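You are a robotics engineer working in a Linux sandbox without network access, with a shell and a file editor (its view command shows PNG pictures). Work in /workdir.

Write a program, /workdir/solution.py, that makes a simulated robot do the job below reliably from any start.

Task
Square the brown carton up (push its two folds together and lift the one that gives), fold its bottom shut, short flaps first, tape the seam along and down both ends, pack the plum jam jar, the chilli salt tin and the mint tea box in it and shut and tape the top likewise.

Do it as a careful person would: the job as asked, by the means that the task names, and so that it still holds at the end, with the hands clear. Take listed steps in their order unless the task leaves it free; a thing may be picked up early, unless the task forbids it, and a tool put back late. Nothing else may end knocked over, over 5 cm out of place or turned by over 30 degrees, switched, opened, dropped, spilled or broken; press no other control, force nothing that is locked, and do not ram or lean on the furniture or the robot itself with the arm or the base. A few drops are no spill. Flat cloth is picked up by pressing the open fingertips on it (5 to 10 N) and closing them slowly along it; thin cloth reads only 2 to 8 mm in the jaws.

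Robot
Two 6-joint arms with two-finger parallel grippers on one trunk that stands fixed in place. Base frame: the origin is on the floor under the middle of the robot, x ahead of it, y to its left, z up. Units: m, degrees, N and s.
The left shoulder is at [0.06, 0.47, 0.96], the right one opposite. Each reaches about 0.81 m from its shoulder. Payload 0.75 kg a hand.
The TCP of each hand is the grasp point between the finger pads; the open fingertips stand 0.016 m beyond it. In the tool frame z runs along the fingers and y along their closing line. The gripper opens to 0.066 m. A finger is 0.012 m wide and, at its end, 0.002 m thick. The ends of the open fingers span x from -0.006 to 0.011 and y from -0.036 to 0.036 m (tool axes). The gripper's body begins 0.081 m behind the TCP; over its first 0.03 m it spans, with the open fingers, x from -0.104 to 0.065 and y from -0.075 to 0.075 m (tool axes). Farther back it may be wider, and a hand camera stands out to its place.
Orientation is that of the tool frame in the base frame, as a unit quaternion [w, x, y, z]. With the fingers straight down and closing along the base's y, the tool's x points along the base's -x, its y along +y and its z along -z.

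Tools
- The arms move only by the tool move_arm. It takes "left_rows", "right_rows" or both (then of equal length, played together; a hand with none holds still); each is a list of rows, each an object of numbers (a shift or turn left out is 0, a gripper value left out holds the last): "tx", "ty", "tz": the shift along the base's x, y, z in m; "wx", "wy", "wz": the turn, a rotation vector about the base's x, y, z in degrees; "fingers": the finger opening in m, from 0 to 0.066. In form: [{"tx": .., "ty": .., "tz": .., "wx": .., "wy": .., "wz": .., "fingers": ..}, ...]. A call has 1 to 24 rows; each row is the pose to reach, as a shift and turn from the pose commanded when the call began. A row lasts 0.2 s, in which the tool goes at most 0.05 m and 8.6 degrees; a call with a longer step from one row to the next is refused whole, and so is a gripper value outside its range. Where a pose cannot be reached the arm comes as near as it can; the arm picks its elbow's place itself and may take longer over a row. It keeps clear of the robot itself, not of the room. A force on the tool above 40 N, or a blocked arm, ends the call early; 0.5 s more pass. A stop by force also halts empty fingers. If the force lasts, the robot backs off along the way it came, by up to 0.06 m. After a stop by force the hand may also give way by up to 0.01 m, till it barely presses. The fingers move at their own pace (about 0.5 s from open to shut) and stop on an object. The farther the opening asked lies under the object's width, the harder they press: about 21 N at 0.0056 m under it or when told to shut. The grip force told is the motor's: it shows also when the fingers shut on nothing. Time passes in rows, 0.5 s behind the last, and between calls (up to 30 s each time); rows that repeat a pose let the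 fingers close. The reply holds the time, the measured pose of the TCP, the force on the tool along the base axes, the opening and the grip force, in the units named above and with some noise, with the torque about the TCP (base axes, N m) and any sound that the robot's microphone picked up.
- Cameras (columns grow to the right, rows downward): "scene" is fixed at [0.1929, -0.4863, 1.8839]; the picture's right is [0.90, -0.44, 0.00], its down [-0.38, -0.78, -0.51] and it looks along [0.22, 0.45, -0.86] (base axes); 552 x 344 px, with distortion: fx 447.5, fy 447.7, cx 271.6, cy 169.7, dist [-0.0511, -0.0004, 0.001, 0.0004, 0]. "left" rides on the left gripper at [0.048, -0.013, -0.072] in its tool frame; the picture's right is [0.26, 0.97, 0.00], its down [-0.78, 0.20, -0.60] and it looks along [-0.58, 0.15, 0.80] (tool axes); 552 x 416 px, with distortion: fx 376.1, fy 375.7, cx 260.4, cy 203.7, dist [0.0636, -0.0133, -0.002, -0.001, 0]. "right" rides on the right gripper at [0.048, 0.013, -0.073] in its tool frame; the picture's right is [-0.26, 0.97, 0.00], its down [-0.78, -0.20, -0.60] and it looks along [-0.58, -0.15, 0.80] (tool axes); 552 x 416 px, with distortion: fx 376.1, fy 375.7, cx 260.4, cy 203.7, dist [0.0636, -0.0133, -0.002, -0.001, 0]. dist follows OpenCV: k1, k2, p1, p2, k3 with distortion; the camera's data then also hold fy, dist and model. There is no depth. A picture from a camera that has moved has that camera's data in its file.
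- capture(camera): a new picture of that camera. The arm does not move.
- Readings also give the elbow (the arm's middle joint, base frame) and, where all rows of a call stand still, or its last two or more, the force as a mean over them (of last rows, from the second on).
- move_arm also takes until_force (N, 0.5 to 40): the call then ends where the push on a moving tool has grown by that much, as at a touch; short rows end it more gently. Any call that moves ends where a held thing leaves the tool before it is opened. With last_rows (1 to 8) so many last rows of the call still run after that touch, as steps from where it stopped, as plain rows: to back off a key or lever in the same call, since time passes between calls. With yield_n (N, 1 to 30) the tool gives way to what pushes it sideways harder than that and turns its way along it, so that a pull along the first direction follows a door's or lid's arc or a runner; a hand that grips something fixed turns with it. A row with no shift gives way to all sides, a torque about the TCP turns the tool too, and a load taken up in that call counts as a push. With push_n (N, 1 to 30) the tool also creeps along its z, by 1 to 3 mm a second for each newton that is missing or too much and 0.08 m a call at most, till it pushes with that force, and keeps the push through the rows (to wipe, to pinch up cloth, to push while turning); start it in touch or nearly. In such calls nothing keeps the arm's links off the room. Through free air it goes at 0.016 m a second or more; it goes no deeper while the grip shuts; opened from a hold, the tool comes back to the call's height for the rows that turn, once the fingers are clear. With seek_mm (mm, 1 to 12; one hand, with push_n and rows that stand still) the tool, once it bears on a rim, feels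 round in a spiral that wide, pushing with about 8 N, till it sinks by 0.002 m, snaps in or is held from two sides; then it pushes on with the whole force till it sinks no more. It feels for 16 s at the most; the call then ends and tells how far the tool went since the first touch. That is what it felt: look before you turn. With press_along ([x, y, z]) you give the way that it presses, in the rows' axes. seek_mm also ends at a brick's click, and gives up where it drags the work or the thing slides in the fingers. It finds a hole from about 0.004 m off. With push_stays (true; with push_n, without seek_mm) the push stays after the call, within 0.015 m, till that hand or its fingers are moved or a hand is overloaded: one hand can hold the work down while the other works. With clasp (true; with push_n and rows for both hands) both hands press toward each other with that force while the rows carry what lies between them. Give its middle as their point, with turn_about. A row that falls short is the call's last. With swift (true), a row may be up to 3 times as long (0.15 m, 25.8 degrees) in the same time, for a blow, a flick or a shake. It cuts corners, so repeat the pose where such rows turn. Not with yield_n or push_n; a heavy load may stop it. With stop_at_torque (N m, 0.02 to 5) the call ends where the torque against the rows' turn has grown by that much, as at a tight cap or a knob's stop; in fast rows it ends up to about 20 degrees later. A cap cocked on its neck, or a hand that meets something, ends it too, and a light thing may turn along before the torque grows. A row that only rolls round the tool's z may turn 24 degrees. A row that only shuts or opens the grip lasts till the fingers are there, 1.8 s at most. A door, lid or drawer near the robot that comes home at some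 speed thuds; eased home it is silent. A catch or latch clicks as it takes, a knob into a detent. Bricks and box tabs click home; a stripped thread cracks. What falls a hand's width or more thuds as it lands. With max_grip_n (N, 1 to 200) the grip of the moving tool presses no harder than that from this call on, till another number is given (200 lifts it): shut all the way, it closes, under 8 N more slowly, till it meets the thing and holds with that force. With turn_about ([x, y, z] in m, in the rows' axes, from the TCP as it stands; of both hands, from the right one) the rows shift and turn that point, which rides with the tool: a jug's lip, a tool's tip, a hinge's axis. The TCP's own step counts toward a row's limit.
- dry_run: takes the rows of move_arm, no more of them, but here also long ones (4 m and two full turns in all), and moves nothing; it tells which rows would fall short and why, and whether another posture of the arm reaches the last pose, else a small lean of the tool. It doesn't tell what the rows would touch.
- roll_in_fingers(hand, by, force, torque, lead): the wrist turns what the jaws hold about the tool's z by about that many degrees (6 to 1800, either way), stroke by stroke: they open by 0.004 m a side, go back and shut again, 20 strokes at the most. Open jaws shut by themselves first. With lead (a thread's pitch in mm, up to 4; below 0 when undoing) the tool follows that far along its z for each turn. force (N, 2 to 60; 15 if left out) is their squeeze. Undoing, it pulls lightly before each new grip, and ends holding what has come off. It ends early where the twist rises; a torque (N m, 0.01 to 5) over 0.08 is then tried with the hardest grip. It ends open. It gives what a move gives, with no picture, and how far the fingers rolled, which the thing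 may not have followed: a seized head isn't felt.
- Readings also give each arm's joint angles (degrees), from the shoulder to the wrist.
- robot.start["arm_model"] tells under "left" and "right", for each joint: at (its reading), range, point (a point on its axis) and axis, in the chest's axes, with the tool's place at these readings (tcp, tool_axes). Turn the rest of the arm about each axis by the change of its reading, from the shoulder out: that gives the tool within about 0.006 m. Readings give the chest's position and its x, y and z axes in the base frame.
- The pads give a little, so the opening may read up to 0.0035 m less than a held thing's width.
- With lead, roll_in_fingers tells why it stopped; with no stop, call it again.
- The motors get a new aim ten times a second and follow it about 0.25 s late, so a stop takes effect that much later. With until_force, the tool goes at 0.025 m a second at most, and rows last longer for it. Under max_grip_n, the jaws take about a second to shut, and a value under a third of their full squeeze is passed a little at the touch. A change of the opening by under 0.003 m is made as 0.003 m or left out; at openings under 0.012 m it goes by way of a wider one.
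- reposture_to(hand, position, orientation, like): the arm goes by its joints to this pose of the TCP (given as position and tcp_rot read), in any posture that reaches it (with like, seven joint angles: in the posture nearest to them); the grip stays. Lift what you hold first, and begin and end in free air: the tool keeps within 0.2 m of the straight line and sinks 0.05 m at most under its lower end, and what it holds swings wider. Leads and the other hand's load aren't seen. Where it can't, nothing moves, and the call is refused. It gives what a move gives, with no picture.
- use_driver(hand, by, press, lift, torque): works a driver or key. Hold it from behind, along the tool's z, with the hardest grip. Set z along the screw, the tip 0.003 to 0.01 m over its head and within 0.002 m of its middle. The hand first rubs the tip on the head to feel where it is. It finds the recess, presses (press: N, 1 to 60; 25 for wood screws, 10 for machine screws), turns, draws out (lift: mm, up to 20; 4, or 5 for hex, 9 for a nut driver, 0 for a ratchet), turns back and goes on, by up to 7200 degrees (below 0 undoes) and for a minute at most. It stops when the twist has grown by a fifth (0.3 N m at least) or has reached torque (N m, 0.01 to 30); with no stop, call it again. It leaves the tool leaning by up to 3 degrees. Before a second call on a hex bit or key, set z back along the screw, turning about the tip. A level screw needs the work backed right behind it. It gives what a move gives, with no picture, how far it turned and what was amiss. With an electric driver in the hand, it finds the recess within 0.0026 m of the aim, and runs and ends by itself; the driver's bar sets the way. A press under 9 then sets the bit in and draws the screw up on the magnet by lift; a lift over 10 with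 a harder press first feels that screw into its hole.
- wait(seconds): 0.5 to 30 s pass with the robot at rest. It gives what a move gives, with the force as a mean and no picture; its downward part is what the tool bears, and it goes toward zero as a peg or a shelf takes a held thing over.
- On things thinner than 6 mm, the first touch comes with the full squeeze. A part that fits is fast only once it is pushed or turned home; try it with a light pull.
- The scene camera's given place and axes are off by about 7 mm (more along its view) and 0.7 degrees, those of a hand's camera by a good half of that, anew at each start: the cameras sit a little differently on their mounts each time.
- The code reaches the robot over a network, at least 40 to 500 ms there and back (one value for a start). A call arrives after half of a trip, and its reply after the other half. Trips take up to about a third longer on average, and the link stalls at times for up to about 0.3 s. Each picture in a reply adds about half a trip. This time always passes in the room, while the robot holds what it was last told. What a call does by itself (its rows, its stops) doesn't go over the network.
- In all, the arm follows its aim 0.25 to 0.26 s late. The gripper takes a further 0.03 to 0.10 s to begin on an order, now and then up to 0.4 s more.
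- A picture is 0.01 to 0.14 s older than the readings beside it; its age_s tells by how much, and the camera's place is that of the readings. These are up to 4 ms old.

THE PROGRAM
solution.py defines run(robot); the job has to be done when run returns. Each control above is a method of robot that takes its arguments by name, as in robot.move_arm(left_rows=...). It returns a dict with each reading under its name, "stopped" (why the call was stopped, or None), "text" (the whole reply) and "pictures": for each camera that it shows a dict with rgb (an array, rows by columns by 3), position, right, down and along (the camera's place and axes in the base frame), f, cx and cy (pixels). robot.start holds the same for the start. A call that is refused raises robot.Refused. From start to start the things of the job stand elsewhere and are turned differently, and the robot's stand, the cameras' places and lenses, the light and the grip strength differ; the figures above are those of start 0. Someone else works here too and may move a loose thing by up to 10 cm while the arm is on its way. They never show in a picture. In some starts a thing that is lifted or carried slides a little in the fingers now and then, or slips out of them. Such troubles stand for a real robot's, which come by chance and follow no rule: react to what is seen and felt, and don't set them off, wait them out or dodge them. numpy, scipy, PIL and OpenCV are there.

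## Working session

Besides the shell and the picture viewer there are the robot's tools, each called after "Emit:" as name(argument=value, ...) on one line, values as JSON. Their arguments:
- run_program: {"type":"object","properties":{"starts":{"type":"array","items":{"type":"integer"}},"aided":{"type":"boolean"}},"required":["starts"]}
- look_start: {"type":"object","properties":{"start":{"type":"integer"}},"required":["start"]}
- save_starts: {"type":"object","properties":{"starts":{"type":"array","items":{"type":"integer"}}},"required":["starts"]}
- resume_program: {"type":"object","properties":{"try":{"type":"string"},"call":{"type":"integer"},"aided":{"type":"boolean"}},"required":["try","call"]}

Start 0 reads:
t: 0.0
left_position: [0.3394, 0.0982, 1.0314]
left_tcp_rot: [-0.007, 0.002, 1.0, 0.008]
left_contact_force: [0.0, 0.5, 0.3]
left_ft_torque: [0.02, 0.01, 0.01]
left_gripper_width: 0.066
left_grip_force: 0.0
left_joint angles: [53.1, 22.4, 0.0, 64.4, 0.1, 94.4, 52.8]
left_elbow: [0.1619, 0.3341, 1.2152]
right_position: [0.3171, -0.7261, 1.0322]
right_tcp_rot: [-0.009, 0.002, 1.0, 0.009]
right_contact_force: [0.5, 0.6, -0.3]
right_ft_torque: [-0.03, 0.04, -0.03]
right_gripper_width: 0.066
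right_grip_force: 0.0
right_joint angles: [-44.8, 1.8, 0.0, 93.1, -0.1, 86.5, -44.7]
right_elbow: [0.1088, -0.519, 1.2581]
chest position: [-0.0, -0.0, 0.9599]
chest axes: [[1.0, -0.0004, 0.0], [0.0004, 1.0, 0.0], [0.0, 0.0, 1.0]]
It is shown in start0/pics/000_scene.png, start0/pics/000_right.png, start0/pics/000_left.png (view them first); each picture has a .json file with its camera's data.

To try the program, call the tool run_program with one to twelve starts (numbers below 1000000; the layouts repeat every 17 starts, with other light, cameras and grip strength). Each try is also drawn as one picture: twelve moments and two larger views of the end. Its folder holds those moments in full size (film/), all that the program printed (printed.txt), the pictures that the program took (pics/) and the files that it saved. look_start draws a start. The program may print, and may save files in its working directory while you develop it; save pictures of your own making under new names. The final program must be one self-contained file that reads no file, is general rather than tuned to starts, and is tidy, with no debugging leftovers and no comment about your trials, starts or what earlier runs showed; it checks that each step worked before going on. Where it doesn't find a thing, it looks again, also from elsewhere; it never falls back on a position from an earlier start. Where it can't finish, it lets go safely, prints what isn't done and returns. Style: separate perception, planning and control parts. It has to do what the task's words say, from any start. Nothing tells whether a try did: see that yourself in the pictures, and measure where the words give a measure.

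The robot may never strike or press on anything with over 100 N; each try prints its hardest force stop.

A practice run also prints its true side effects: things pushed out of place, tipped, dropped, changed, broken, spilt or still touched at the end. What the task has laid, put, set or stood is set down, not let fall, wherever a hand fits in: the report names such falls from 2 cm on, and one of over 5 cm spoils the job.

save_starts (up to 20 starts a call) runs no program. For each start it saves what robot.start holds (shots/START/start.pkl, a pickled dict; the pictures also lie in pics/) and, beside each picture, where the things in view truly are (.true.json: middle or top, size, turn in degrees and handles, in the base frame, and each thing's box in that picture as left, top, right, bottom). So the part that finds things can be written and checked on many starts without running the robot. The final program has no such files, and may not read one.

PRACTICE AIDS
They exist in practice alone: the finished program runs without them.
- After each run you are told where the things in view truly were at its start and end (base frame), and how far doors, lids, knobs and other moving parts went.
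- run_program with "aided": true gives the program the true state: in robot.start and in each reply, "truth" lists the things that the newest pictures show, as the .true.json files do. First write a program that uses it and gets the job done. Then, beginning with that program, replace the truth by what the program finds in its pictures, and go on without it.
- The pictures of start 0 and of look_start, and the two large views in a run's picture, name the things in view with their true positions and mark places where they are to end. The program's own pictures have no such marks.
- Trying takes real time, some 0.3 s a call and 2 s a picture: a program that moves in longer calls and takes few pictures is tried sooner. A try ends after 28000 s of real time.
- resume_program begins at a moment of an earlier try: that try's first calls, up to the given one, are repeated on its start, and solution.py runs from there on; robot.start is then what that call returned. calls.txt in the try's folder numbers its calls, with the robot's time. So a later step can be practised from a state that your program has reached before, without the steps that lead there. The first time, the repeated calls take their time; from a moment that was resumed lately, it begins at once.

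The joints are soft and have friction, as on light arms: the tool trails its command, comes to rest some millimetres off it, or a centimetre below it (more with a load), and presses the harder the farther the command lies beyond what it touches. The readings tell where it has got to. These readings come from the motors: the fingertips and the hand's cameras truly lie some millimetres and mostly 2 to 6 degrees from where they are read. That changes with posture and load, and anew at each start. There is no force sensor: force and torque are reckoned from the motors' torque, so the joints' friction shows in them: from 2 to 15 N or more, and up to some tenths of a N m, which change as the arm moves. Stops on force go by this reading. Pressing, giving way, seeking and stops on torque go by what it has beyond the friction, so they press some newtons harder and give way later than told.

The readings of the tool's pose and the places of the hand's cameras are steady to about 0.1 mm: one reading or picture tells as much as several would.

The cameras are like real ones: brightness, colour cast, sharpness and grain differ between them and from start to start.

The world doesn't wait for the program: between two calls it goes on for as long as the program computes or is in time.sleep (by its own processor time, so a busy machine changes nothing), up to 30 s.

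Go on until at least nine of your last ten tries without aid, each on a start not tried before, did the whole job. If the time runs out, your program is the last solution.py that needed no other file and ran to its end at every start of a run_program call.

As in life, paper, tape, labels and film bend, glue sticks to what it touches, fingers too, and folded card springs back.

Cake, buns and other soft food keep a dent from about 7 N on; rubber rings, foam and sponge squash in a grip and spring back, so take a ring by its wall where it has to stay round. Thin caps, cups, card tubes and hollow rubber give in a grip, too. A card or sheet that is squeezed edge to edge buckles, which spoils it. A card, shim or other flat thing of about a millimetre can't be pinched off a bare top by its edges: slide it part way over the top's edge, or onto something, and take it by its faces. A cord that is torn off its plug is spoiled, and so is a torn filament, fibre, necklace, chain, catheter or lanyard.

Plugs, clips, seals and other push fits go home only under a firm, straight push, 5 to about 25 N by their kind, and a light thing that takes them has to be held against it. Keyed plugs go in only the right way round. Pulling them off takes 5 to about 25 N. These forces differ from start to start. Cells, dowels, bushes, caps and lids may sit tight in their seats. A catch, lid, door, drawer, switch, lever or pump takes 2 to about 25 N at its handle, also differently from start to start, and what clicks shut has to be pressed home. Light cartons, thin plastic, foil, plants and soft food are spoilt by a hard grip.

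```bash
cd /workdir; ls -laR . | head -50; cat start0/pics/*.json; nproc; free -g; python3 -V; pip list 2>/dev/null
```

```text
.:
total 16
drwxr-xr-x  4 agent agent 4096 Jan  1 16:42 .
drwxr-xr-x 22 root  root  4096 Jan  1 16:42 ..
drwxr-xr-x  2 agent agent 4096 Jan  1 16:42 pics
drwxr-xr-x  3 agent agent 4096 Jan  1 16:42 start0

./pics:
total 8
drwxr-xr-x 2 agent agent 4096 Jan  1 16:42 .
drwxr-xr-x 4 agent agent 4096 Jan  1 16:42 ..

./start0:
total 12
drwxr-xr-x 3 agent agent 4096 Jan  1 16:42 .
drwxr-xr-x 4 agent agent 4096 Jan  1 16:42 ..
drwxr-xr-x 2 agent agent 4096 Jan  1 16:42 pics

./start0/pics:
total 916
drwxr-xr-x 2 agent agent   4096 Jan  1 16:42 .
drwxr-xr-x 3 agent agent   4096 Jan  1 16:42 ..
-rw-r--r-- 1 agent agent    274 Jan  1  1970 000_left.json
-rw-r--r-- 1 agent agent 301336 Jan  1  1970 000_left.png
-rw-r--r-- 1 agent agent    278 Jan  1  1970 000_right.json
-rw-r--r-- 1 agent agent 320198 Jan  1  1970 000_right.png
-rw-r--r-- 1 agent agent    277 Jan  1  1970 000_scene.json
-rw-r--r-- 1 agent agent 288943 Jan  1  1970 000_scene.png
{"position": [0.2919, 0.0859, 1.1043], "right": [-0.2525, 0.9674, 0.02], "down": [0.7835, 0.1922, 0.5909], "along": [0.5679, 0.1648, -0.8065], "f": 376.1, "cx": 260.4, "cy": 203.7, "fy": 375.7, "dist": [0.0636, -0.0133, -0.002, -0.001, 0], "model": "radial", "age_s": 0.049}{"position": [0.2694, -0.7137, 1.1057], "right": [0.2586, 0.9659, 0.0135], "down": [0.7851, -0.2183, 0.5797], "along": [0.5628, -0.1394, -0.8147], "f": 376.1, "cx": 260.4, "cy": 203.7, "fy": 375.7, "dist": [0.0636, -0.0133, -0.002, -0.001, 0], "model": "radial", "age_s": 0.038}{"position": [0.1929, -0.4863, 1.8839], "right": [0.8998, -0.4364, 0.0], "down": [-0.3766, -0.7766, -0.5051], "along": [0.2204, 0.4545, -0.8631], "f": 447.5, "cx": 271.6, "cy":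 169.7, "fy": 447.7, "dist": [-0.0511, -0.0004, 0.001, 0.0004, 0], "model": "radial", "age_s": 0.025}2
               total        used        free      shared  buff/cache   available
Mem:               3           0           3           0           0           3
Swap:              0           0           0
Python 3.13.15
```

View /workdir/start0/pics/000_scene.png

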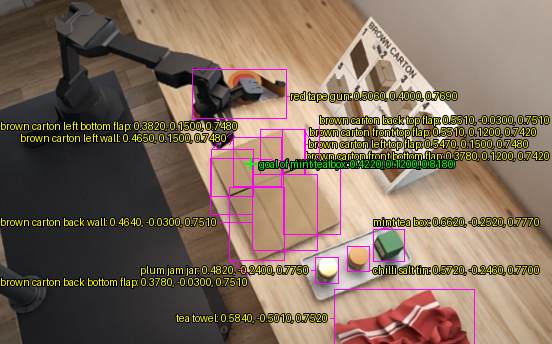

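View /workdir/start0/pics/000_right.png

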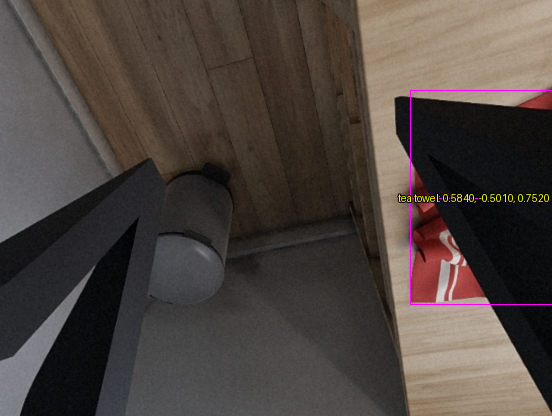

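View /workdir/start0/pics/000_left.png

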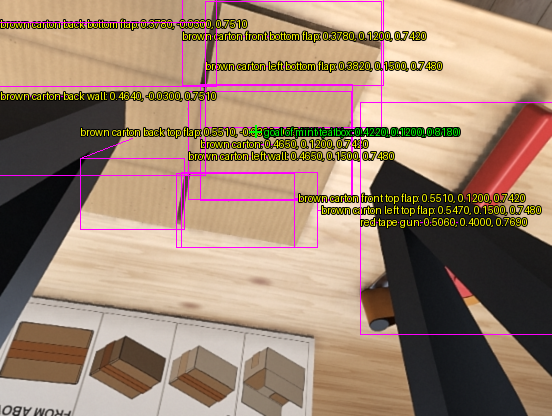

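Emit:
save_starts(starts=[0,1,2,3,4,5,6,7,8,9,10,11,12,13,14,15,16])

```text
shots/0: start.pkl, pics/000_scene.true.json, pics/000_right.true.json, pics/000_left.true.json
shots/1: start.pkl, pics/000_scene.true.json, pics/000_right.true.json, pics/000_left.true.json
shots/2: start.pkl, pics/000_scene.true.json, pics/000_right.true.json, pics/000_left.true.json
shots/3: start.pkl, pics/000_scene.true.json, pics/000_right.true.json, pics/000_left.true.json
shots/4: start.pkl, pics/000_scene.true.json, pics/000_right.true.json, pics/000_left.true.json
shots/5: start.pkl, pics/000_scene.true.json, pics/000_right.true.json, pics/000_left.true.json
shots/6: start.pkl, pics/000_scene.true.json, pics/000_right.true.json, pics/000_left.true.json
shots/7: start.pkl, pics/000_scene.true.json, pics/000_right.true.json, pics/000_left.true.json
shots/8: start.pkl, pics/000_scene.true.json, pics/000_right.true.json, pics/000_left.true.json
shots/9: start.pkl, pics/000_scene.true.json, pics/000_right.true.json, pics/000_left.true.json
shots/10: start.pkl, pics/000_scene.true.json, pics/000_right.true.json, pics/000_left.true.json
shots/11: start.pkl, pics/000_scene.true.json, pics/000_right.true.json, pics/000_left.true.json
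shots/12: start.pkl, pics/000_scene.true.json, pics/000_right.true.json, pics/000_left.true.json
shots/13: start.pkl, pics/000_scene.true.json, pics/000_right.true.json, pics/000_left.true.json
shots/14: start.pkl, pics/000_scene.true.json, pics/000_right.true.json, pics/000_left.true.json
shots/15: start.pkl, pics/000_scene.true.json, pics/000_right.true.json, pics/000_left.true.json
shots/16: start.pkl, pics/000_scene.true.json, pics/000_right.true.json, pics/000_left.true.json
```

Emit:
look_start(start=1)

```text
t: 0.0
left_position: [0.3972, 0.1275, 0.9617]
left_tcp_rot: [-0.008, 0.003, 1.0, 0.009]
left_contact_force: [0.6, -0.6, 0.6]
left_ft_torque: [0.01, 0.0, 0.03]
left_gripper_width: 0.066
left_grip_force: 0.0
left_joint angles: [45.5, 26.6, 0.0, 71.1, 0.0, 83.6, 45.2]
left_elbow: [0.1918, 0.336, 1.2019]
right_position: [0.3092, -0.1713, 1.0737]
right_tcp_rot: [-0.007, -0.002, 1.0, -0.007]
right_contact_force: [0.4, 0.4, 0.3]
right_ft_torque: [0.01, -0.02, 0.01]
right_gripper_width: 0.066
right_grip_force: 0.0
right_joint angles: [50.1, 6.6, 0.0, 79.1, 0.2, 95.4, 49.8]
right_elbow: [0.1199, -0.398, 1.251]
chest position: [-0.0001, 0.0001, 0.9599]
chest axes: [[1.0, -0.0004, 0.0], [0.0004, 1.0, 0.0], [0.0, 0.0, 1.0]]
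pictures: runs/002_start1/pics/000_scene.png, runs/002_start1/pics/000_right.png, runs/002_start1/pics/000_left.png
```

```bash
cd /workdir; ls -R shots/0; cat shots/0/pics/000_scene.true.json; echo; python3 -c "
import pickle
d=pickle.load(open('shots/0/start.pkl','rb'))
for k,v in d.items():
    if k=='pictures':
        for c,p in v.items(): print(c,{a:(b if a!='rgb' else b.shape) for a,b in p.items()})
    else: print(k,':',v)
"
```

```text
shots/0:
pics
start.pkl

shots/0/pics:
000_left.json
000_left.png
000_left.true.json
000_right.json
000_right.png
000_right.true.json
000_scene.json
000_scene.png
000_scene.true.json
{"time_s": 0.0, "things": [{"name": "brown carton", "centre": [0.465, 0.12, 0.742], "size": [0.21, 0.096, 0.004], "yaw": -90.0, "tilt": 0, "foot_top_z": [0.74, 0.743]}, {"name": "plum jam jar", "centre": [0.482, -0.24, 0.775], "size": [0.052, 0.052, 0.062], "yaw": -94.0, "tilt": 0, "foot_top_z": [0.744, 0.806], "box": [315, 257, 338, 283]}, {"name": "brown carton inside", "top": [0.422, 0.12, 0.818], "size": [0.198, 0.138], "yaw": -90.0}, {"name": "chilli salt tin", "centre": [0.572, -0.246, 0.77], "size": [0.051, 0.051, 0.052], "yaw": -94.0, "tilt": 0, "foot_top_z": [0.744, 0.796], "box": [347, 246, 369, 271]}, {"name": "mint tea box", "centre": [0.662, -0.252, 0.777], "size": [0.052, 0.052, 0.066], "yaw": -94.0, "tilt": 0, "foot_top_z": [0.744, 0.81], "box": [373, 229, 404, 261]}, {"name": "brown carton left bottom flap", "centre": [0.382, 0.15, 0.748], "handles": [[0.352, 0.126, 0.749]], "moves": "turns", "axis": [0.0, -1.0, 0.03], "pivot": [0.42, 0.15, 0.748], "now": 0.0, "shut_open": [90.0, 0.0], "box": [211, 149, 253, 196]}, {"name": "brown carton front bottom flap", "centre": [0.378, 0.12, 0.742], "handles": [[0.348, 0.154, 0.742]], "moves":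 "turns", "axis": [0.0, 1.0, 0.0], "pivot": [0.416, 0.12, 0.742], "now": 0.0, "shut_open": [90.0, 0.0], "box": [210, 158, 252, 214]}, {"name": "brown carton back bottom flap", "centre": [0.378, -0.03, 0.751], "handles": [[0.348, -0.064, 0.751]], "moves": "turns", "axis": [0.0, -1.0, 0.0], "pivot": [0.416, -0.03, 0.751], "now": 0.0, "shut_open": [90.0, 0.0], "box": [229, 187, 284, 260]}, {"name": "brown carton left wall", "centre": [0.465, 0.15, 0.748], "moves": "turns", "axis": [-1.0, 0.0, 0.0], "pivot": [0.465, 0.075, 0.749], "now": 2.0, "shut_open": [90.0, 0.0], "box": [233, 137, 281, 186]}, {"name": "brown carton back wall", "centre": [0.464, -0.03, 0.751], "moves": "turns", "axis": [-1.0, 0.0, 0.0], "pivot": [0.464, -0.135, 0.749], "now": 178.0, "shut_open": [90.0, 0.0], "box": [252, 174, 317, 250]}, {"name": "brown carton left top flap", "centre": [0.547, 0.15, 0.748], "handles": [[0.577, 0.15, 0.748]], "moves": "turns", "axis": [0.0, 1.0, -0.03], "pivot": [0.509, 0.15, 0.748], "now": 0.0, "shut_open": [90.0, 0.0], "box": [260, 129, 304, 174]}, {"name": "brown carton front top flap", "centre": [0.551, 0.12, 0.742], "handles": [[0.581, 0.12, 0.742]], "moves": "turns", "axis": [0.0, -1.0, 0.0], "pivot": [0.513, 0.12, 0.742], "now": 0.0, "shut_open": [90.0, 0.0], "box": [282, 129, 305, 174]}, {"name": "brown carton back top flap", "centre": [0.551, -0.03, 0.751], "handles": [[0.581, -0.03, 0.751]], "moves": "turns", "axis": [0.0, 1.0, 0.0], "pivot": [0.513, -0.03, 0.751], "now": 0.0, "shut_open": [90.0, 0.0], "box": [283, 165, 340, 234]}, {"name": "red tape gun", "centre": [0.506, 0.4, 0.769], "size": [0.307, 0.125, 0.058], "yaw": 0.0, "tilt": 0, "foot_top_z": [0.74, 0.798], "handles": [[0.412, 0.383, 0.769]], "box": [192, 69, 286, 118]}, {"name": "tea towel", "centre":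 [0.584, -0.501, 0.752], "corners": [[0.712, -0.628, 0.741], [0.709, -0.395, 0.741], [0.441, -0.362, 0.741], [0.46, -0.605, 0.741]], "top_z": 0.785, "own_corners": [[0.441, -0.362, 0.741], [0.46, -0.605, 0.741], [0.712, -0.628, 0.741], [0.709, -0.395, 0.741]], "lies_open": 0.48, "box": [334, 289, 474, 351]}]}
stopped : None
text : t: 0.0
left_position: [0.3394, 0.0982, 1.0314]
left_tcp_rot: [-0.007, 0.002, 1.0, 0.008]
left_contact_force: [0.0, 0.5, 0.3]
left_ft_torque: [0.02, 0.01, 0.01]
left_gripper_width: 0.066
left_grip_force: 0.0
left_joint angles: [53.1, 22.4, 0.0, 64.4, 0.1, 94.4, 52.8]
left_elbow: [0.1619, 0.3341, 1.2152]
right_position: [0.3171, -0.7261, 1.0322]
right_tcp_rot: [-0.009, 0.002, 1.0, 0.009]
right_contact_force: [0.5, 0.6, -0.3]
right_ft_torque: [-0.03, 0.04, -0.03]
right_gripper_width: 0.066
right_grip_force: 0.0
right_joint angles: [-44.8, 1.8, 0.0, 93.1, -0.1, 86.5, -44.7]
right_elbow: [0.1088, -0.519, 1.2581]
chest position: [-0.0, -0.0, 0.9599]
chest axes: [[1.0, -0.0004, 0.0], [0.0004, 1.0, 0.0], [0.0, 0.0, 1.0]]
t : 0.0
left_position : [0.3394, 0.0982, 1.0314]
left_tcp_rot : [-0.007, 0.002, 1.0, 0.008]
left_contact_force : [0.0, 0.5, 0.3]
left_ft_torque : [0.02, 0.01, 0.01]
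left_gripper_width : 0.066
left_grip_force : 0.0
left_joint angles : [53.1, 22.4, 0.0, 64.4, 0.1, 94.4, 52.8]
left_elbow : [0.1619, 0.3341, 1.2152]
right_position : [0.3171, -0.7261, 1.0322]
right_tcp_rot : [-0.009, 0.002, 1.0, 0.009]
right_contact_force : [0.5, 0.6, -0.3]
right_ft_torque : [-0.03, 0.04, -0.03]
right_gripper_width : 0.066
right_grip_force : 0.0
right_joint angles : [-44.8, 1.8, 0.0, 93.1, -0.1, 86.5, -44.7]
right_elbow : [0.1088, -0.519, 1.2581]
chest position : [-0.0, -0.0, 0.9599]
chest axes : [[1.0, -0.0004, 0.0], [0.0004, 1.0, 0.0], [0.0, 0.0, 1.0]]
scene {'position': array([ 0.1929, -0.4863,  1.8839]), 'right': array([ 0.8998, -0.4364,  0.    ]), 'down': array([-0.3766, -0.7766, -0.5051]), 'along': array([ 0.2204,  0.4545, -0.8631]), 'f': 447.5, 'cx': 271.6, 'cy': 169.7, 'fy': 447.7, 'dist': array([-0.0511, -0.0004,  0.001 ,  0.0004,  0.    ]), 'model': 'radial', 'age_s': 0.025, 'rgb': (344, 552, 3)}
right {'position': array([ 0.2694, -0.7137,  1.1057]), 'right': array([0.2586, 0.9659, 0.0135]), 'down': array([ 0.7851, -0.2183,  0.5797]), 'along': array([ 0.5628, -0.1394, -0.8147]), 'f': 376.1, 'cx': 260.4, 'cy': 203.7, 'fy': 375.7, 'dist': array([ 0.0636, -0.0133, -0.002 , -0.001 ,  0.    ]), 'model': 'radial', 'age_s': 0.038, 'rgb': (416, 552, 3)}
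left {'position': array([0.2919, 0.0859, 1.1043]), 'right': array([-0.2525,  0.9674,  0.02  ]), 'down': array([0.7835, 0.1922, 0.5909]), 'along': array([ 0.5679,  0.1648, -0.8065]), 'f': 376.1, 'cx': 260.4, 'cy': 203.7, 'fy': 375.7, 'dist': array([ 0.0636, -0.0133, -0.002 , -0.001 ,  0.    ]), 'model': 'radial', 'age_s': 0.049, 'rgb': (416, 552, 3)}
arm_model : {'left': {'at': [53.05, 22.44, 0.0, 64.4, 0.07, 94.39, 52.81], 'range': [[-175.0, 175.0], [-104.0, 70.0], [0.0, 0.0], [2.0, 178.0], [-175.0, 175.0], [-105.0, 126.0], [-175.0, 175.0]], 'point': [[0.06, 0.47, -0.0481], [0.06, 0.47, 0.0], [0.06, 0.47, 0.0], [0.1619, 0.3345, 0.2546], [0.282, 0.1749, 0.2656], [0.342, 0.0951, 0.2711], [0.3405, 0.0968, 0.1664]], 'axis': [[0.0, 0.0, -1.0], [0.7992, 0.6011, 0.0], [0.0, 0.0, 0.0], [0.7992, 0.6011, 0.0], [-0.6002, 0.7979, -0.0551], [0.7992, 0.6011, -0.0012], [0.0139, -0.0165, 0.9998]], 'slides': [False, False, False, False, False, False, False], 'tcp': [0.3393, 0.0984, 0.0714], 'tool_axes': [[-0.9999, 0.0034, 0.0132], [0.0036, 0.9999, 0.0164], [-0.0131, 0.0165, -0.9998]]}, 'right': {'at': [-44.79, 1.83, 0.0, 93.15, -0.06, 86.5, -44.68], 'range': [[-175.0, 175.0], [-104.0, 70.0], [0.0, 0.0], [2.0, 178.0], [-175.0, 175.0], [-105.0, 126.0], [-175.0, 175.0]], 'point': [[0.06, -0.47, -0.0481], [0.06, -0.47, 0.0], [0.06, -0.47, 0.0], [0.109, -0.5187, 0.2979], [0.2504, -0.659, 0.2806], [0.3211, -0.7292, 0.2719], [0.3191, -0.7274, 0.1672]], 'axis': [[0.0, 0.0, 1.0], [0.7045, 0.7097, 0.0], [0.0, 0.0, 0.0], [0.7045, 0.7097, 0.0], [0.707, -0.7019, -0.0867], [0.7045, 0.7097, -0.001], [-0.019, 0.0175, -0.9997]], 'slides': [False, False, False, False, False, False, False], 'tcp': [0.3174, -0.7257, 0.0722], 'tool_axes': [[-0.9998, 0.0025, 0.0183], [0.0029, 0.9998, 0.0174], [-0.0182, 0.0175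, -0.9997]]}}
```

```bash
cd /workdir; mkdir -p tmp; python3 -c "
from PIL import Image
im=Image.open('shots/0/pics/000_scene.png'); im.resize((im.width*3,im.height*3),Image.LANCZOS).save('tmp/a.png')
W=Image.new('RGB',(552*3,344*3))
for i in range(9):
    W.paste(Image.open(f'shots/{i+1}/pics/000_scene.png').resize((552,344)),((i%3)*552,(i//3)*344))
W.save('tmp/b.png')
"; python3 -c "import numpy, scipy, cv2, PIL; print(numpy.__version__, scipy.__version__, cv2.__version__, PIL.__version__)"; python3 -c "import matplotlib" ; python3 -c "import mujoco"
```

```text
2.3.5 1.16.1 4.12.0 12.3.0Traceback (most recent call last):
  File "<string>", line 1, in <module>
    import matplotlib
ModuleNotFoundError: No module named 'matplotlib'
```

View /workdir/tmp/a.png

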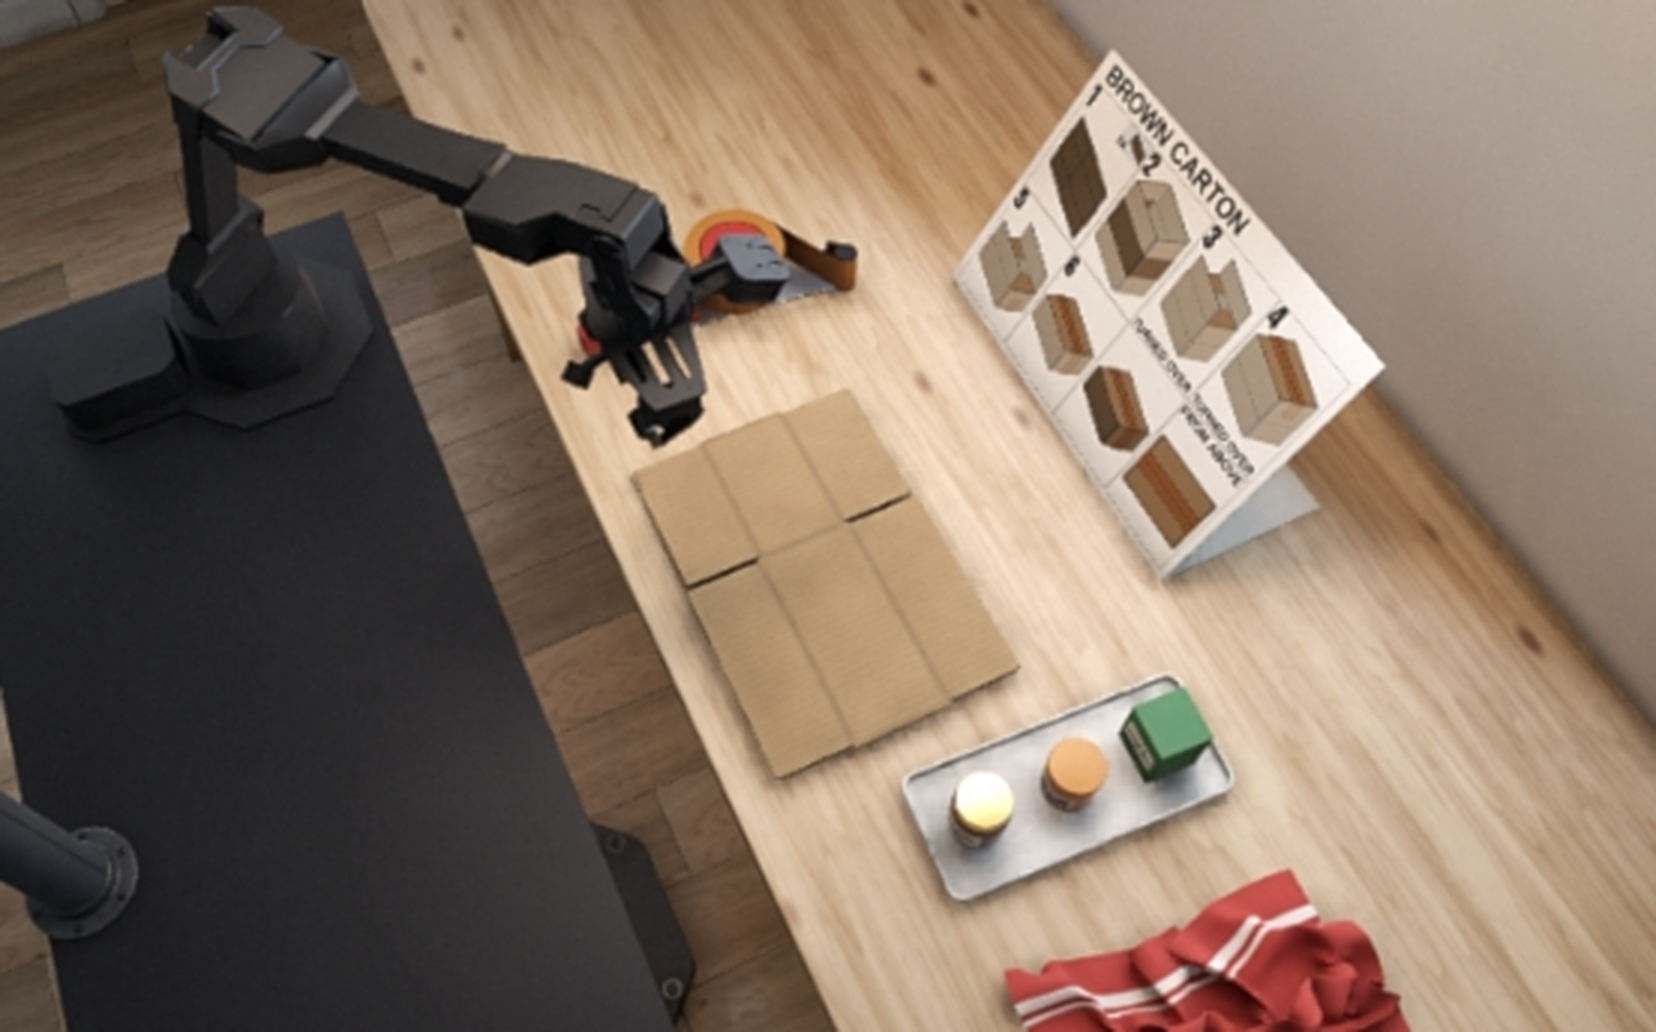

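View /workdir/tmp/b.png

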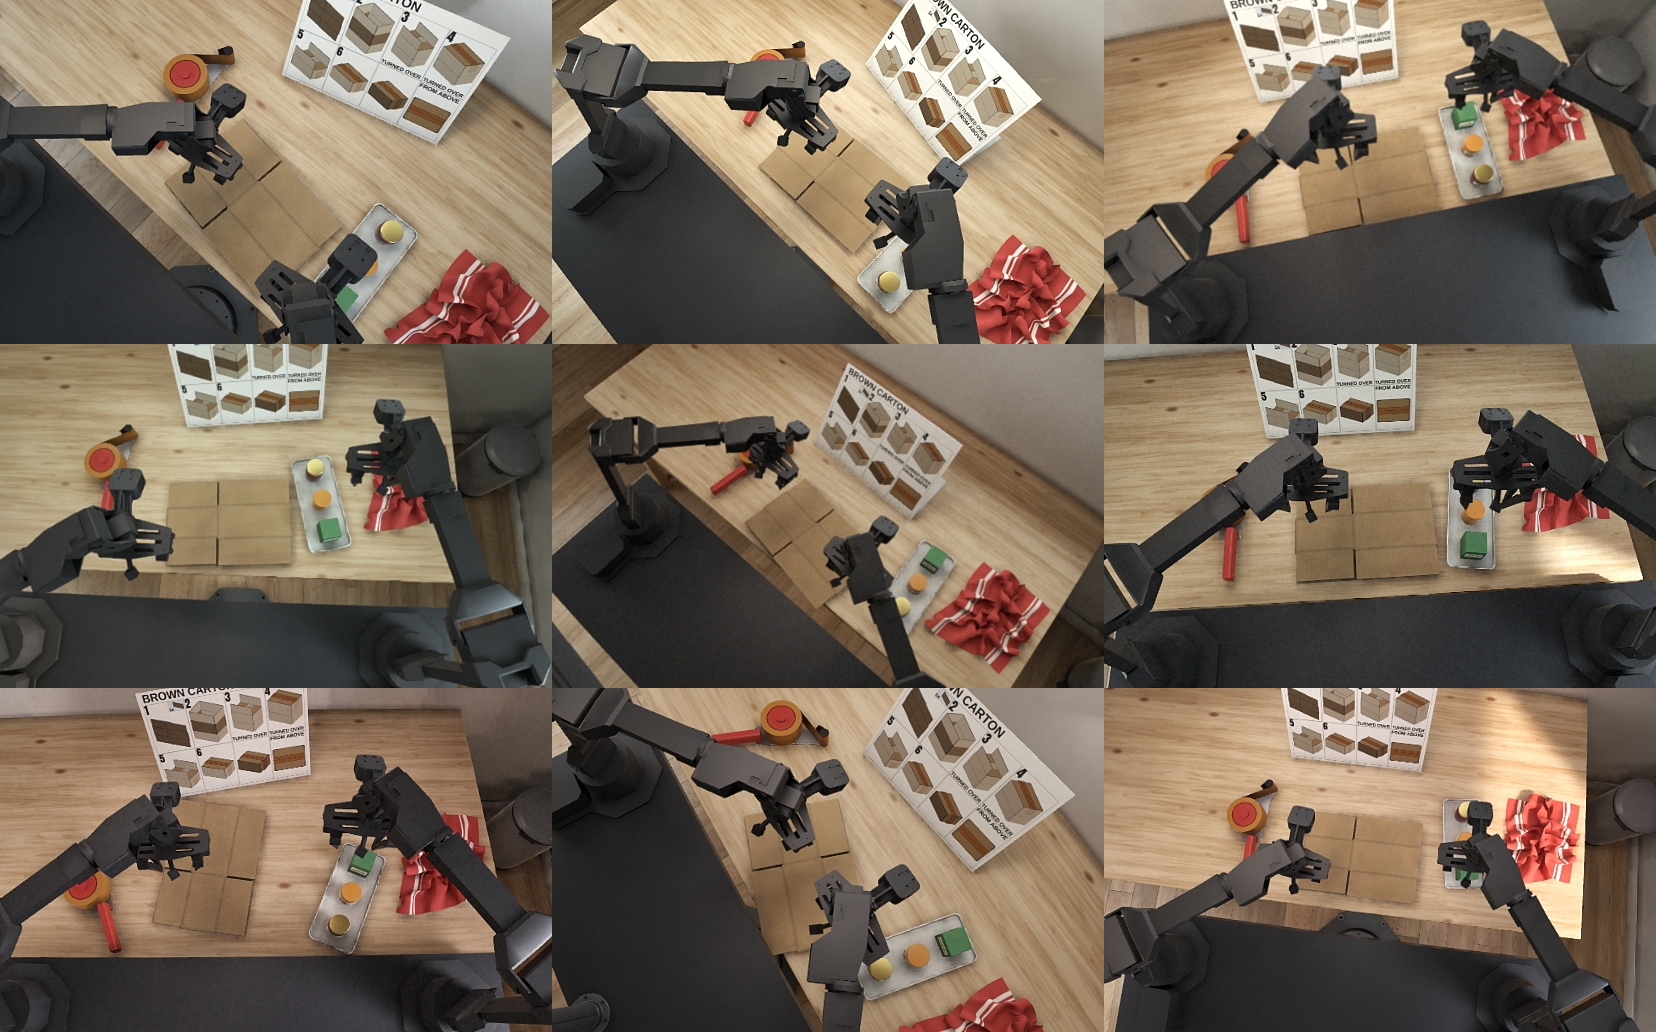

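```bash
cd /workdir; mkdir -p dev; cat > dev/base0.py <<'EOF'
import os, sys, time, pickle
import numpy as np
from scipy.spatial.transform import Rotation as Rot
DOWN = np.array([[-1.,0,0],[0,1,0],[0,0,-1]])
def quat2R(q): return Rot.from_quat([q[1],q[2],q[3],q[0]]).as_matrix()
def rv(v): return Rot.from_rotvec(np.radians(v)).as_matrix()
def Rx(a): return rv([a,0,0])
def Ry(a): return rv([0,a,0])
def Rz(a): return rv([0,0,a])
class Bot:
    def __init__(s, robot):
        s.r=robot; s.last=robot.start
    def pose(s,h): return np.array(s.last[h+'_position']), quat2R(s.last[h+'_tcp_rot'])
    def go(s, tg, speed=0.04, **kw):
        """tg: hand -> (p,R,fingers)"""
        D={}
        n=1
        for h,(p,R,f) in tg.items():
            p0,R0=s.pose(h)
            d=np.array(p)-p0 if p is not None else np.zeros(3)
            w=np.degrees(Rot.from_matrix(R@R0.T).as_rotvec()) if R is not None else np.zeros(3)
            D[h]=(d,w,f); n=max(n,int(np.ceil(np.linalg.norm(d)/speed)),int(np.ceil(np.linalg.norm(w)/8)))
        a={}
        for h,(d,w,f) in D.items():
            rows=[]
            for i in range(1,n+1):
                k=i/n; row=dict(zip(['tx','ty','tz','wx','wy','wz'],map(float,np.r_[d*k,w*k])))
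                if f is not None: row['fingers']=f
                rows.append(row)
            a[h+'_rows']=rows
        s.last=s.r.move_arm(**a,**kw)
        return s.last
EOF
cat dev/base0.py > solution.py; cat >> solution.py <<'EOF'
def run(robot):
    print(os.getcwd(), os.listdir('.'), [m for m in dir(robot) if not m.startswith('_')])
    b=Bot(robot)
    t0=time.time()
    r=b.go({'left':([0.42,0.40,0.95],DOWN,None),'right':([0.45,-0.1,1.0],Ry(-35)@DOWN,None)})
    print(time.time()-t0, r.keys(), r['text'], list(r['pictures']))
    t0=time.time()
    r=robot.capture(camera='left'); print(time.time()-t0, r.keys(), r['text']); 
    robot.capture(camera='right')
    r=b.go({'left':([0.52,0.40,0.90],DOWN,None),'right':([0.58,-0.05,0.98],Rx(-15)@Ry(-45)@DOWN,None)})
    print(r['text'])
    robot.capture(camera='left');robot.capture(camera='right')
    r=b.go({'left':([0.58,0.27,0.86],Rz(90)@DOWN,None)})
    print(r['text'])
    robot.capture(camera='left')
    r=b.go({'left':([0.58,0.50,0.92],Rz(0)@DOWN,None)})
    r=b.go({'left':([0.58,0.52,0.86],Rz(-90)@DOWN,None)})
    print(r['text'])
    robot.capture(camera='left')
    robot.capture(camera='scene')
    print(r.get('truth'))
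EOF
```

```text
(no output)
```

Emit:
run_program(starts=[0], aided=true)

```text
start 0: the program ran to its end; ended at 17 s after 12 calls; force stops 0; side effects: none; picture: runs/003_start0/film.png
truly, at the start (base frame, m): brown carton middle [0.465, 0.12, 0.742], turned -90.0 degrees; plum jam jar middle [0.482, -0.24, 0.775], turned -94.0 degrees; brown carton inside top [0.422, 0.12, 0.818], turned -90.0 degrees; chilli salt tin middle [0.572, -0.246, 0.77], turned -94.0 degrees; mint tea box middle [0.662, -0.252, 0.777], turned -94.0 degrees; brown carton left bottom flap middle [0.382, 0.15, 0.748], turned to 0.0 degrees (shut 90.0, open 0.0); brown carton front bottom flap middle [0.378, 0.12, 0.742], turned to 0.0 degrees (shut 90.0, open 0.0); brown carton back bottom flap middle [0.378, -0.03, 0.751], turned to 0.0 degrees (shut 90.0, open 0.0); brown carton left wall middle [0.465, 0.15, 0.748], turned to 2.0 degrees (shut 90.0, open 0.0); brown carton back wall middle [0.464, -0.03, 0.751], turned to 178.0 degrees (shut 90.0, open 0.0); brown carton left top flap middle [0.547, 0.15, 0.748], turned to 0.0 degrees (shut 90.0, open 0.0); brown carton front top flap middle [0.551, 0.12, 0.742], turned to 0.0 degrees (shut 90.0, open 0.0); brown carton back top flap middle [0.551, -0.03, 0.751], turned to 0.0 degrees (shut 90.0, open 0.0); red tape gun middle [0.506, 0.4, 0.769], turned 0.0 degrees; tea towel middle [0.584, -0.501, 0.752], its own corners [[0.441, -0.362, 0.741], [0.46, -0.605, 0.741], [0.712, -0.628, 0.741], [0.709, -0.395, 0.741]], 48% lying open
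truly, at the end (base frame, m): brown carton middle [0.465, 0.12, 0.742], turned -90.0 degrees; plum jam jar middle [0.482, -0.24, 0.775], turned -94.0 degrees; chilli salt tin middle [0.572, -0.246, 0.77], turned -94.0 degrees; mint tea box middle [0.662, -0.252, 0.777], turned -94.0 degrees; red tape gun middle [0.506, 0.4, 0.769], turned 0.0 degrees; brown carton back top flap middle [0.551, -0.03, 0.751], turned to 0.0 degrees (shut 90.0, open 0.0); brown carton back wall middle [0.464, -0.03, 0.751], turned to 178.0 degrees (shut 90.0, open 0.0); brown carton front top flap middle [0.551, 0.12, 0.742], turned to 0.0 degrees (shut 90.0, open 0.0); brown carton back bottom flap middle [0.378, -0.03, 0.751], turned to 0.0 degrees (shut 90.0, open 0.0); pantry tray middle [0.572, -0.246, 0.746], turned -94.0 degrees; brown carton left top flap middle [0.547, 0.15, 0.748], turned to 0.0 degrees (shut 90.0, open 0.0); brown carton left wall middle [0.465, 0.15, 0.748], turned to 2.0 degrees (shut 90.0, open 0.0); brown carton front bottom flap middle [0.378, 0.12, 0.742], turned to 0.0 degrees (shut 90.0, open 0.0); leaflet middle [0.855, 0.1, 0.873], turned -90.0 degrees; brown carton left bottom flap middle [0.382, 0.15, 0.748], turned to 0.0 degrees (shut 90.0, open 0.0)
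truly, parts that move: brown carton left bottom flap turns from 90 (shut) to 0 (open) degrees: 0 at the start, 0 to 0 on the way, 0 at the end; brown carton front bottom flap turns from 90 (shut) to 0 (open) degrees: 0 at the start, 0 to 0 on the way, 0 at the end; brown carton back bottom flap turns from 90 (shut) to 0 (open) degrees: 0 at the start, 0 to 0 on the way, 0 at the end; brown carton left wall turns from 90 (shut) to 0 (open) degrees: 2 at the start, 2 to 2 on the way, 2 at the end; brown carton back wall turns from 90 (shut) to 0 (open) degrees: 178 at the start, 178 to 178 on the way, 178 at the end; brown carton left top flap turns from 90 (shut) to 0 (open) degrees: 0 at the start, 0 to 0 on the way, 0 at the end; brown carton front top flap turns from 90 (shut) to 0 (open) degrees: 0 at the start, 0 to 0 on the way, 0 at the end; brown carton back top flap turns from 90 (shut) to 0 (open) degrees: 0 at the start, 0 to 0 on the way, 0 at the end
.818], 'size': [0.198, 0.138], 'yaw': -90.0}, {'name': 'chilli salt tin', 'centre': [0.572, -0.246, 0.77], 'size': [0.051, 0.051, 0.052], 'yaw': -94.0, 'tilt': 0, 'foot_top_z': [0.744, 0.796]}, {'name': 'mint tea box', 'centre': [0.662, -0.252, 0.777], 'size': [0.052, 0.052, 0.066], 'yaw': -94.0, 'tilt': 0, 'foot_top_z': [0.744, 0.81]}, {'name': 'red tape gun', 'centre': [0.506, 0.4, 0.769], 'size': [0.307, 0.125, 0.058], 'yaw': 0.0, 'tilt': 0, 'foot_top_z': [0.74, 0.798], 'handles': [[0.412, 0.383, 0.769]]}, {'name': 'brown carton back top flap', 'centre': [0.551, -0.03, 0.751], 'handles': [[0.581, -0.03, 0.751]], 'moves': 'turns', 'axis': [0.0, 1.0, 0.0], 'pivot': [0.513, -0.03, 0.751], 'now': 0.0, 'shut_open': [90.0, 0.0]}, {'name': 'brown carton back wall', 'centre': [0.464, -0.03, 0.751], 'moves': 'turns',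 'axis': [-1.0, 0.0, 0.0], 'pivot': [0.464, -0.135, 0.749], 'now': 178.0, 'shut_open': [90.0, 0.0]}, {'name': 'brown carton front top flap', 'centre': [0.551, 0.12, 0.742], 'handles': [[0.581, 0.12, 0.742]], 'moves': 'turns', 'axis': [0.0, -1.0, 0.0], 'pivot': [0.513, 0.12, 0.742], 'now': 0.0, 'shut_open': [90.0, 0.0]}, {'name': 'brown carton back bottom flap', 'centre': [0.378, -0.03, 0.751], 'handles': [[0.348, -0.064, 0.751]], 'moves': 'turns', 'axis': [0.0, -1.0, 0.0], 'pivot': [0.416, -0.03, 0.751], 'now': 0.0, 'shut_open': [90.0, 0.0]}, {'name': 'pantry tray', 'centre': [0.572, -0.246, 0.746], 'size': [0.12, 0.28, 0.012], 'yaw': -94.0, 'tilt': 0, 'foot_top_z': [0.74, 0.752]}, {'name': 'brown carton left top flap', 'centre': [0.547, 0.15, 0.748], 'handles': [[0.577, 0.15, 0.748]], 'moves': 'turns', 'axis': [0.0, 1.0, -0.03], 'pivot': [0.509, 0.15, 0.748], 'now': 0.0, 'shut_open': [90.0, 0.0]}, {'name': 'brown carton left wall', 'centre': [0.465, 0.15, 0.748], 'moves': 'turns', 'axis': [-1.0, 0.0, 0.0], 'pivot': [0.465, 0.075, 0.749], 'now': 2.0, 'shut_open': [90.0, 0.0]}, {'name': 'brown carton front bottom flap', 'centre': [0.378, 0.12, 0.742], 'handles': [[0.348, 0.154, 0.742]], 'moves': 'turns', 'axis': [0.0, 1.0, 0.0], 'pivot': [0.416, 0.12, 0.742], 'now': 0.0, 'shut_open': [90.0, 0.0]}, {'name': 'leaflet', 'centre': [0.855, 0.1, 0.873], 'size': [0.42, 0.193, 0.265], 'yaw': -90.0, 'tilt': 0, 'foot_top_z': [0.74, 1.005]}, {'name': 'brown carton left bottom flap', 'centre': [0.382, 0.15, 0.748], 'handles': [[0.352, 0.126, 0.749]], 'moves': 'turns', 'axis': [0.0, -1.0, 0.03], 'pivot': [0.42, 0.15, 0.748], 'now': 0.0, 'shut_open': [90.0, 0.0]}]
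```

```bash
cd /workdir; ls -R runs/003_start0 | head -60; cut -c1-400 runs/003_start0/printed.txt | head -70; cat runs/003_start0/calls.txt | cut -c1-200
```

```text
runs/003_start0:
calls.txt
film
film.png
pics
printed.txt
solution.py

runs/003_start0/film:
00_0s.png
01_0s.png
02_6s.png
03_6s.png
04_6s.png
05_13s.png
06_13s.png
07_17s.png
08_17s.png
09_17s.png
10_17s.png
11_17s.png

runs/003_start0/pics:
000_left.json
000_left.png
000_right.json
000_right.png
000_scene.json
000_scene.png
002_left.json
002_left.png
003_right.json
003_right.png
006_left.json
006_left.png
007_right.json
007_right.png
009_left.json
009_left.png
013_left.json
013_left.png
014_scene.json
014_scene.png
/workdir/runs/003_start0 ['.link', 'solution.py', 'printed.txt', 'pics'] ['Refused', 'start']
2.7646398544311523 dict_keys(['stopped', 'text', 't', 'left_position', 'left_tcp_rot', 'left_contact_force', 'left_ft_torque', 'left_gripper_width', 'left_grip_force', 'left_joint angles', 'left_elbow', 'right_position', 'right_tcp_rot', 'right_contact_force', 'right_ft_torque', 'right_gripper_width', 'right_grip_force', 'right_joint angles', 'right_elbow', "left joints allow a turn about the tool
left_position: [0.4184, 0.3992, 0.9567]
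left_tcp_rot: [0.001, -0.001, 1.0, -0.007]
left_contact_force: [0.2, 0.1, 1.0]
left_ft_torque: [0.0, 0.03, 0.03]
left_gripper_width: 0.066
left_grip_force: 0.1
left_joint angles: [10.7, 4.2, 0.0, 105.0, 0.8, 70.6, 10.5]
left_elbow: [0.14, 0.4551, 1.2551]
right_position: [0.4479, -0.1044, 0.9958]
right_tcp_rot: [0.295, -0.004, 0.955, -0.017]
right_contact_force: [-2.4, -2.7, 0.2]
right_ft_torque: [-0.03, 0.02, 0.0]
right_gripper_width: 0.066
right_grip_force: 0.1
right_joint angles: [53.4, 22.0, 0.0, 78.5, -31.9, 62.8, 63.6]
right_elbow: [0.16, -0.335, 1.216]
left joints allow a turn about the tool's z of: [180.0, -160.0]
right joints allow a turn about the tool's z of: [110.0, -240.0]
chest position: [-0.0, -0.0, 0.9599]
chest axes: [[1.0, 0.0, 0.0], [0.0, 1.0, 0.0], [0.0, 0.0, 1.0]] []
0.5677504539489746 dict_keys(['stopped', 'text', 'taken', 'truth', 'pictures']) taken
t: 6.2
left_position: [0.5165, 0.4002, 0.8945]
left_tcp_rot: [-0.004, 0.004, 1.0, 0.0]
left_contact_force: [-3.3, 0.5, 0.1]
left_ft_torque: [-0.03, -0.02, -0.03]
left_gripper_width: 0.066
left_grip_force: 0.1
left_joint angles: [8.6, 25.8, 0.0, 85.7, 0.1, 69.0, 8.1]
left_elbow: [0.2419, 0.4419, 1.2041]
right_position: [0.5688, -0.0498, 0.9745]
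right_tcp_rot: [0.371, -0.049, 0.921, -0.109]
right_contact_force: [-3.5, -3.8, -0.5]
right_ft_torque: [0.08, 0.0, -0.02]
right_gripper_width: 0.066
right_grip_force: 0.1
right_joint angles: [50.7, 61.0, 0.0, 17.3, -40.5, 80.7, 43.7]
right_elbow: [0.2438, -0.2441, 1.0529]
right hand out of reach, approached as far as the arm can: row 4 (row 4: the arm is stretched; short by 0.012 m and 1.0 degrees)
left joints allow a turn about the tool's z of: [180.0, -160.0]
right joints allow a turn about the tool's z of: [130.0, -220.0]
chest position: [-0.0, -0.0, 0.9599]
chest axes: [[1.0, 0.0, 0.0], [0.0, 1.0, 0.0], [0.0, 0.0, 1.0]]
t: 9.9
left_position: [0.5804, 0.2729, 0.8581]
left_tcp_rot: [-0.005, 0.708, -0.706, -0.015]
left_contact_force: [-5.0, 2.0, -0.1]
left_ft_torque: [-0.05, -0.02, 0.0]
left_gripper_width: 0.066
left_grip_force: 0.1
left_joint angles: [21.2, 49.2, 0.0, 51.0, -1.3, 81.1, 111.5]
left_elbow: [0.3081, 0.3738, 1.1111]
right_position: [0.5693, -0.0473, 0.9778]
right_tcp_rot: [0.376, -0.049, 0.919, -0.105]
right_contact_force: [0.3, 0.0, 0.7]
right_ft_torque: [0.0, 0.03, -0.02]
right_gripper_width: 0.066
right_grip_force: 0.1
right_joint angles: [50.9, 63.0, 0.0, 12.8, -40.5, 81.9, 42.4]
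right_elbow: [0.2458, -0.242, 1.043]
left joints allow a turn about the tool's z of: [280.0, -60.0]
chest position: [-0.0, -0.0, 0.9599]
chest axes: [[1.0, 0.0, 0.0], [0.0, 1.0, 0.0], [0.0, 0.0, 1.0]]
t: 16.3
left_position: [0.5838, 0.5182, 0.8766]
left_tcp_rot: [0.011, 0.709, 0.705, -0.019]
left_contact_force: [0.2, -0.8, 1.5]
left_ft_torque: [-0.02, 0.05, 0.07]
1 4.0 s move_arm
2 4.2 s capture
3 4.5 s capture
4 6.2 s move_arm
5 6.4 s capture
6 6.7 s capture
7 9.9 s move_arm
8 10.1 s capture
9 13.2 s move_arm
10 16.3 s move_arm
11 16.5 s capture
12 16.8 s capture
```

```bash
cd /workdir; cat > dev/mont.py <<'EOF'
import sys
from PIL import Image, ImageDraw
def mont(files,out,cols=3,scale=1.0,rot=False):
    ims=[Image.open(f).convert('RGB') for f in files]
    w=int(max(i.width for i in ims)*scale); h=int(max(i.height for i in ims)*scale)
    rows=(len(ims)+cols-1)//cols
    W=Image.new('RGB',(w*min(cols,len(ims)),h*rows))
    for k,(i,f) in enumerate(zip(ims,files)):
        if rot and 'scene' not in f and 'film' not in f: i=i.rotate(180)
        i=i.resize((int(i.width*scale),int(i.height*scale)),Image.LANCZOS)
        ImageDraw.Draw(i).text((3,3),f.split('/')[-1][:-4],fill=(0,255,255))
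        W.paste(i,((k%cols)*w,(k//cols)*h))
    W.save(out)
if __name__=='__main__':
    import argparse
    a=argparse.ArgumentParser(); a.add_argument('f',nargs='+'); a.add_argument('-o',default='/workdir/tmp/m.png'); a.add_argument('-c',type=int,default=3); a.add_argument('-s',type=float,default=1.0); a.add_argument('-r',action='store_true')
    a=a.parse_args(); mont(a.f,a.o,a.c,a.s,a.r)
EOF
cd runs/003_start0/pics; python3 /workdir/dev/mont.py -r 002_left.png 006_left.png 009_left.png 013_left.png 003_right.png 007_right.png; python3 -c "
from PIL import Image
print(Image.open('../film/11_17s.png').size, Image.open('../film.png').size)"
```

```text
(640, 400) (1280, 1000)
```

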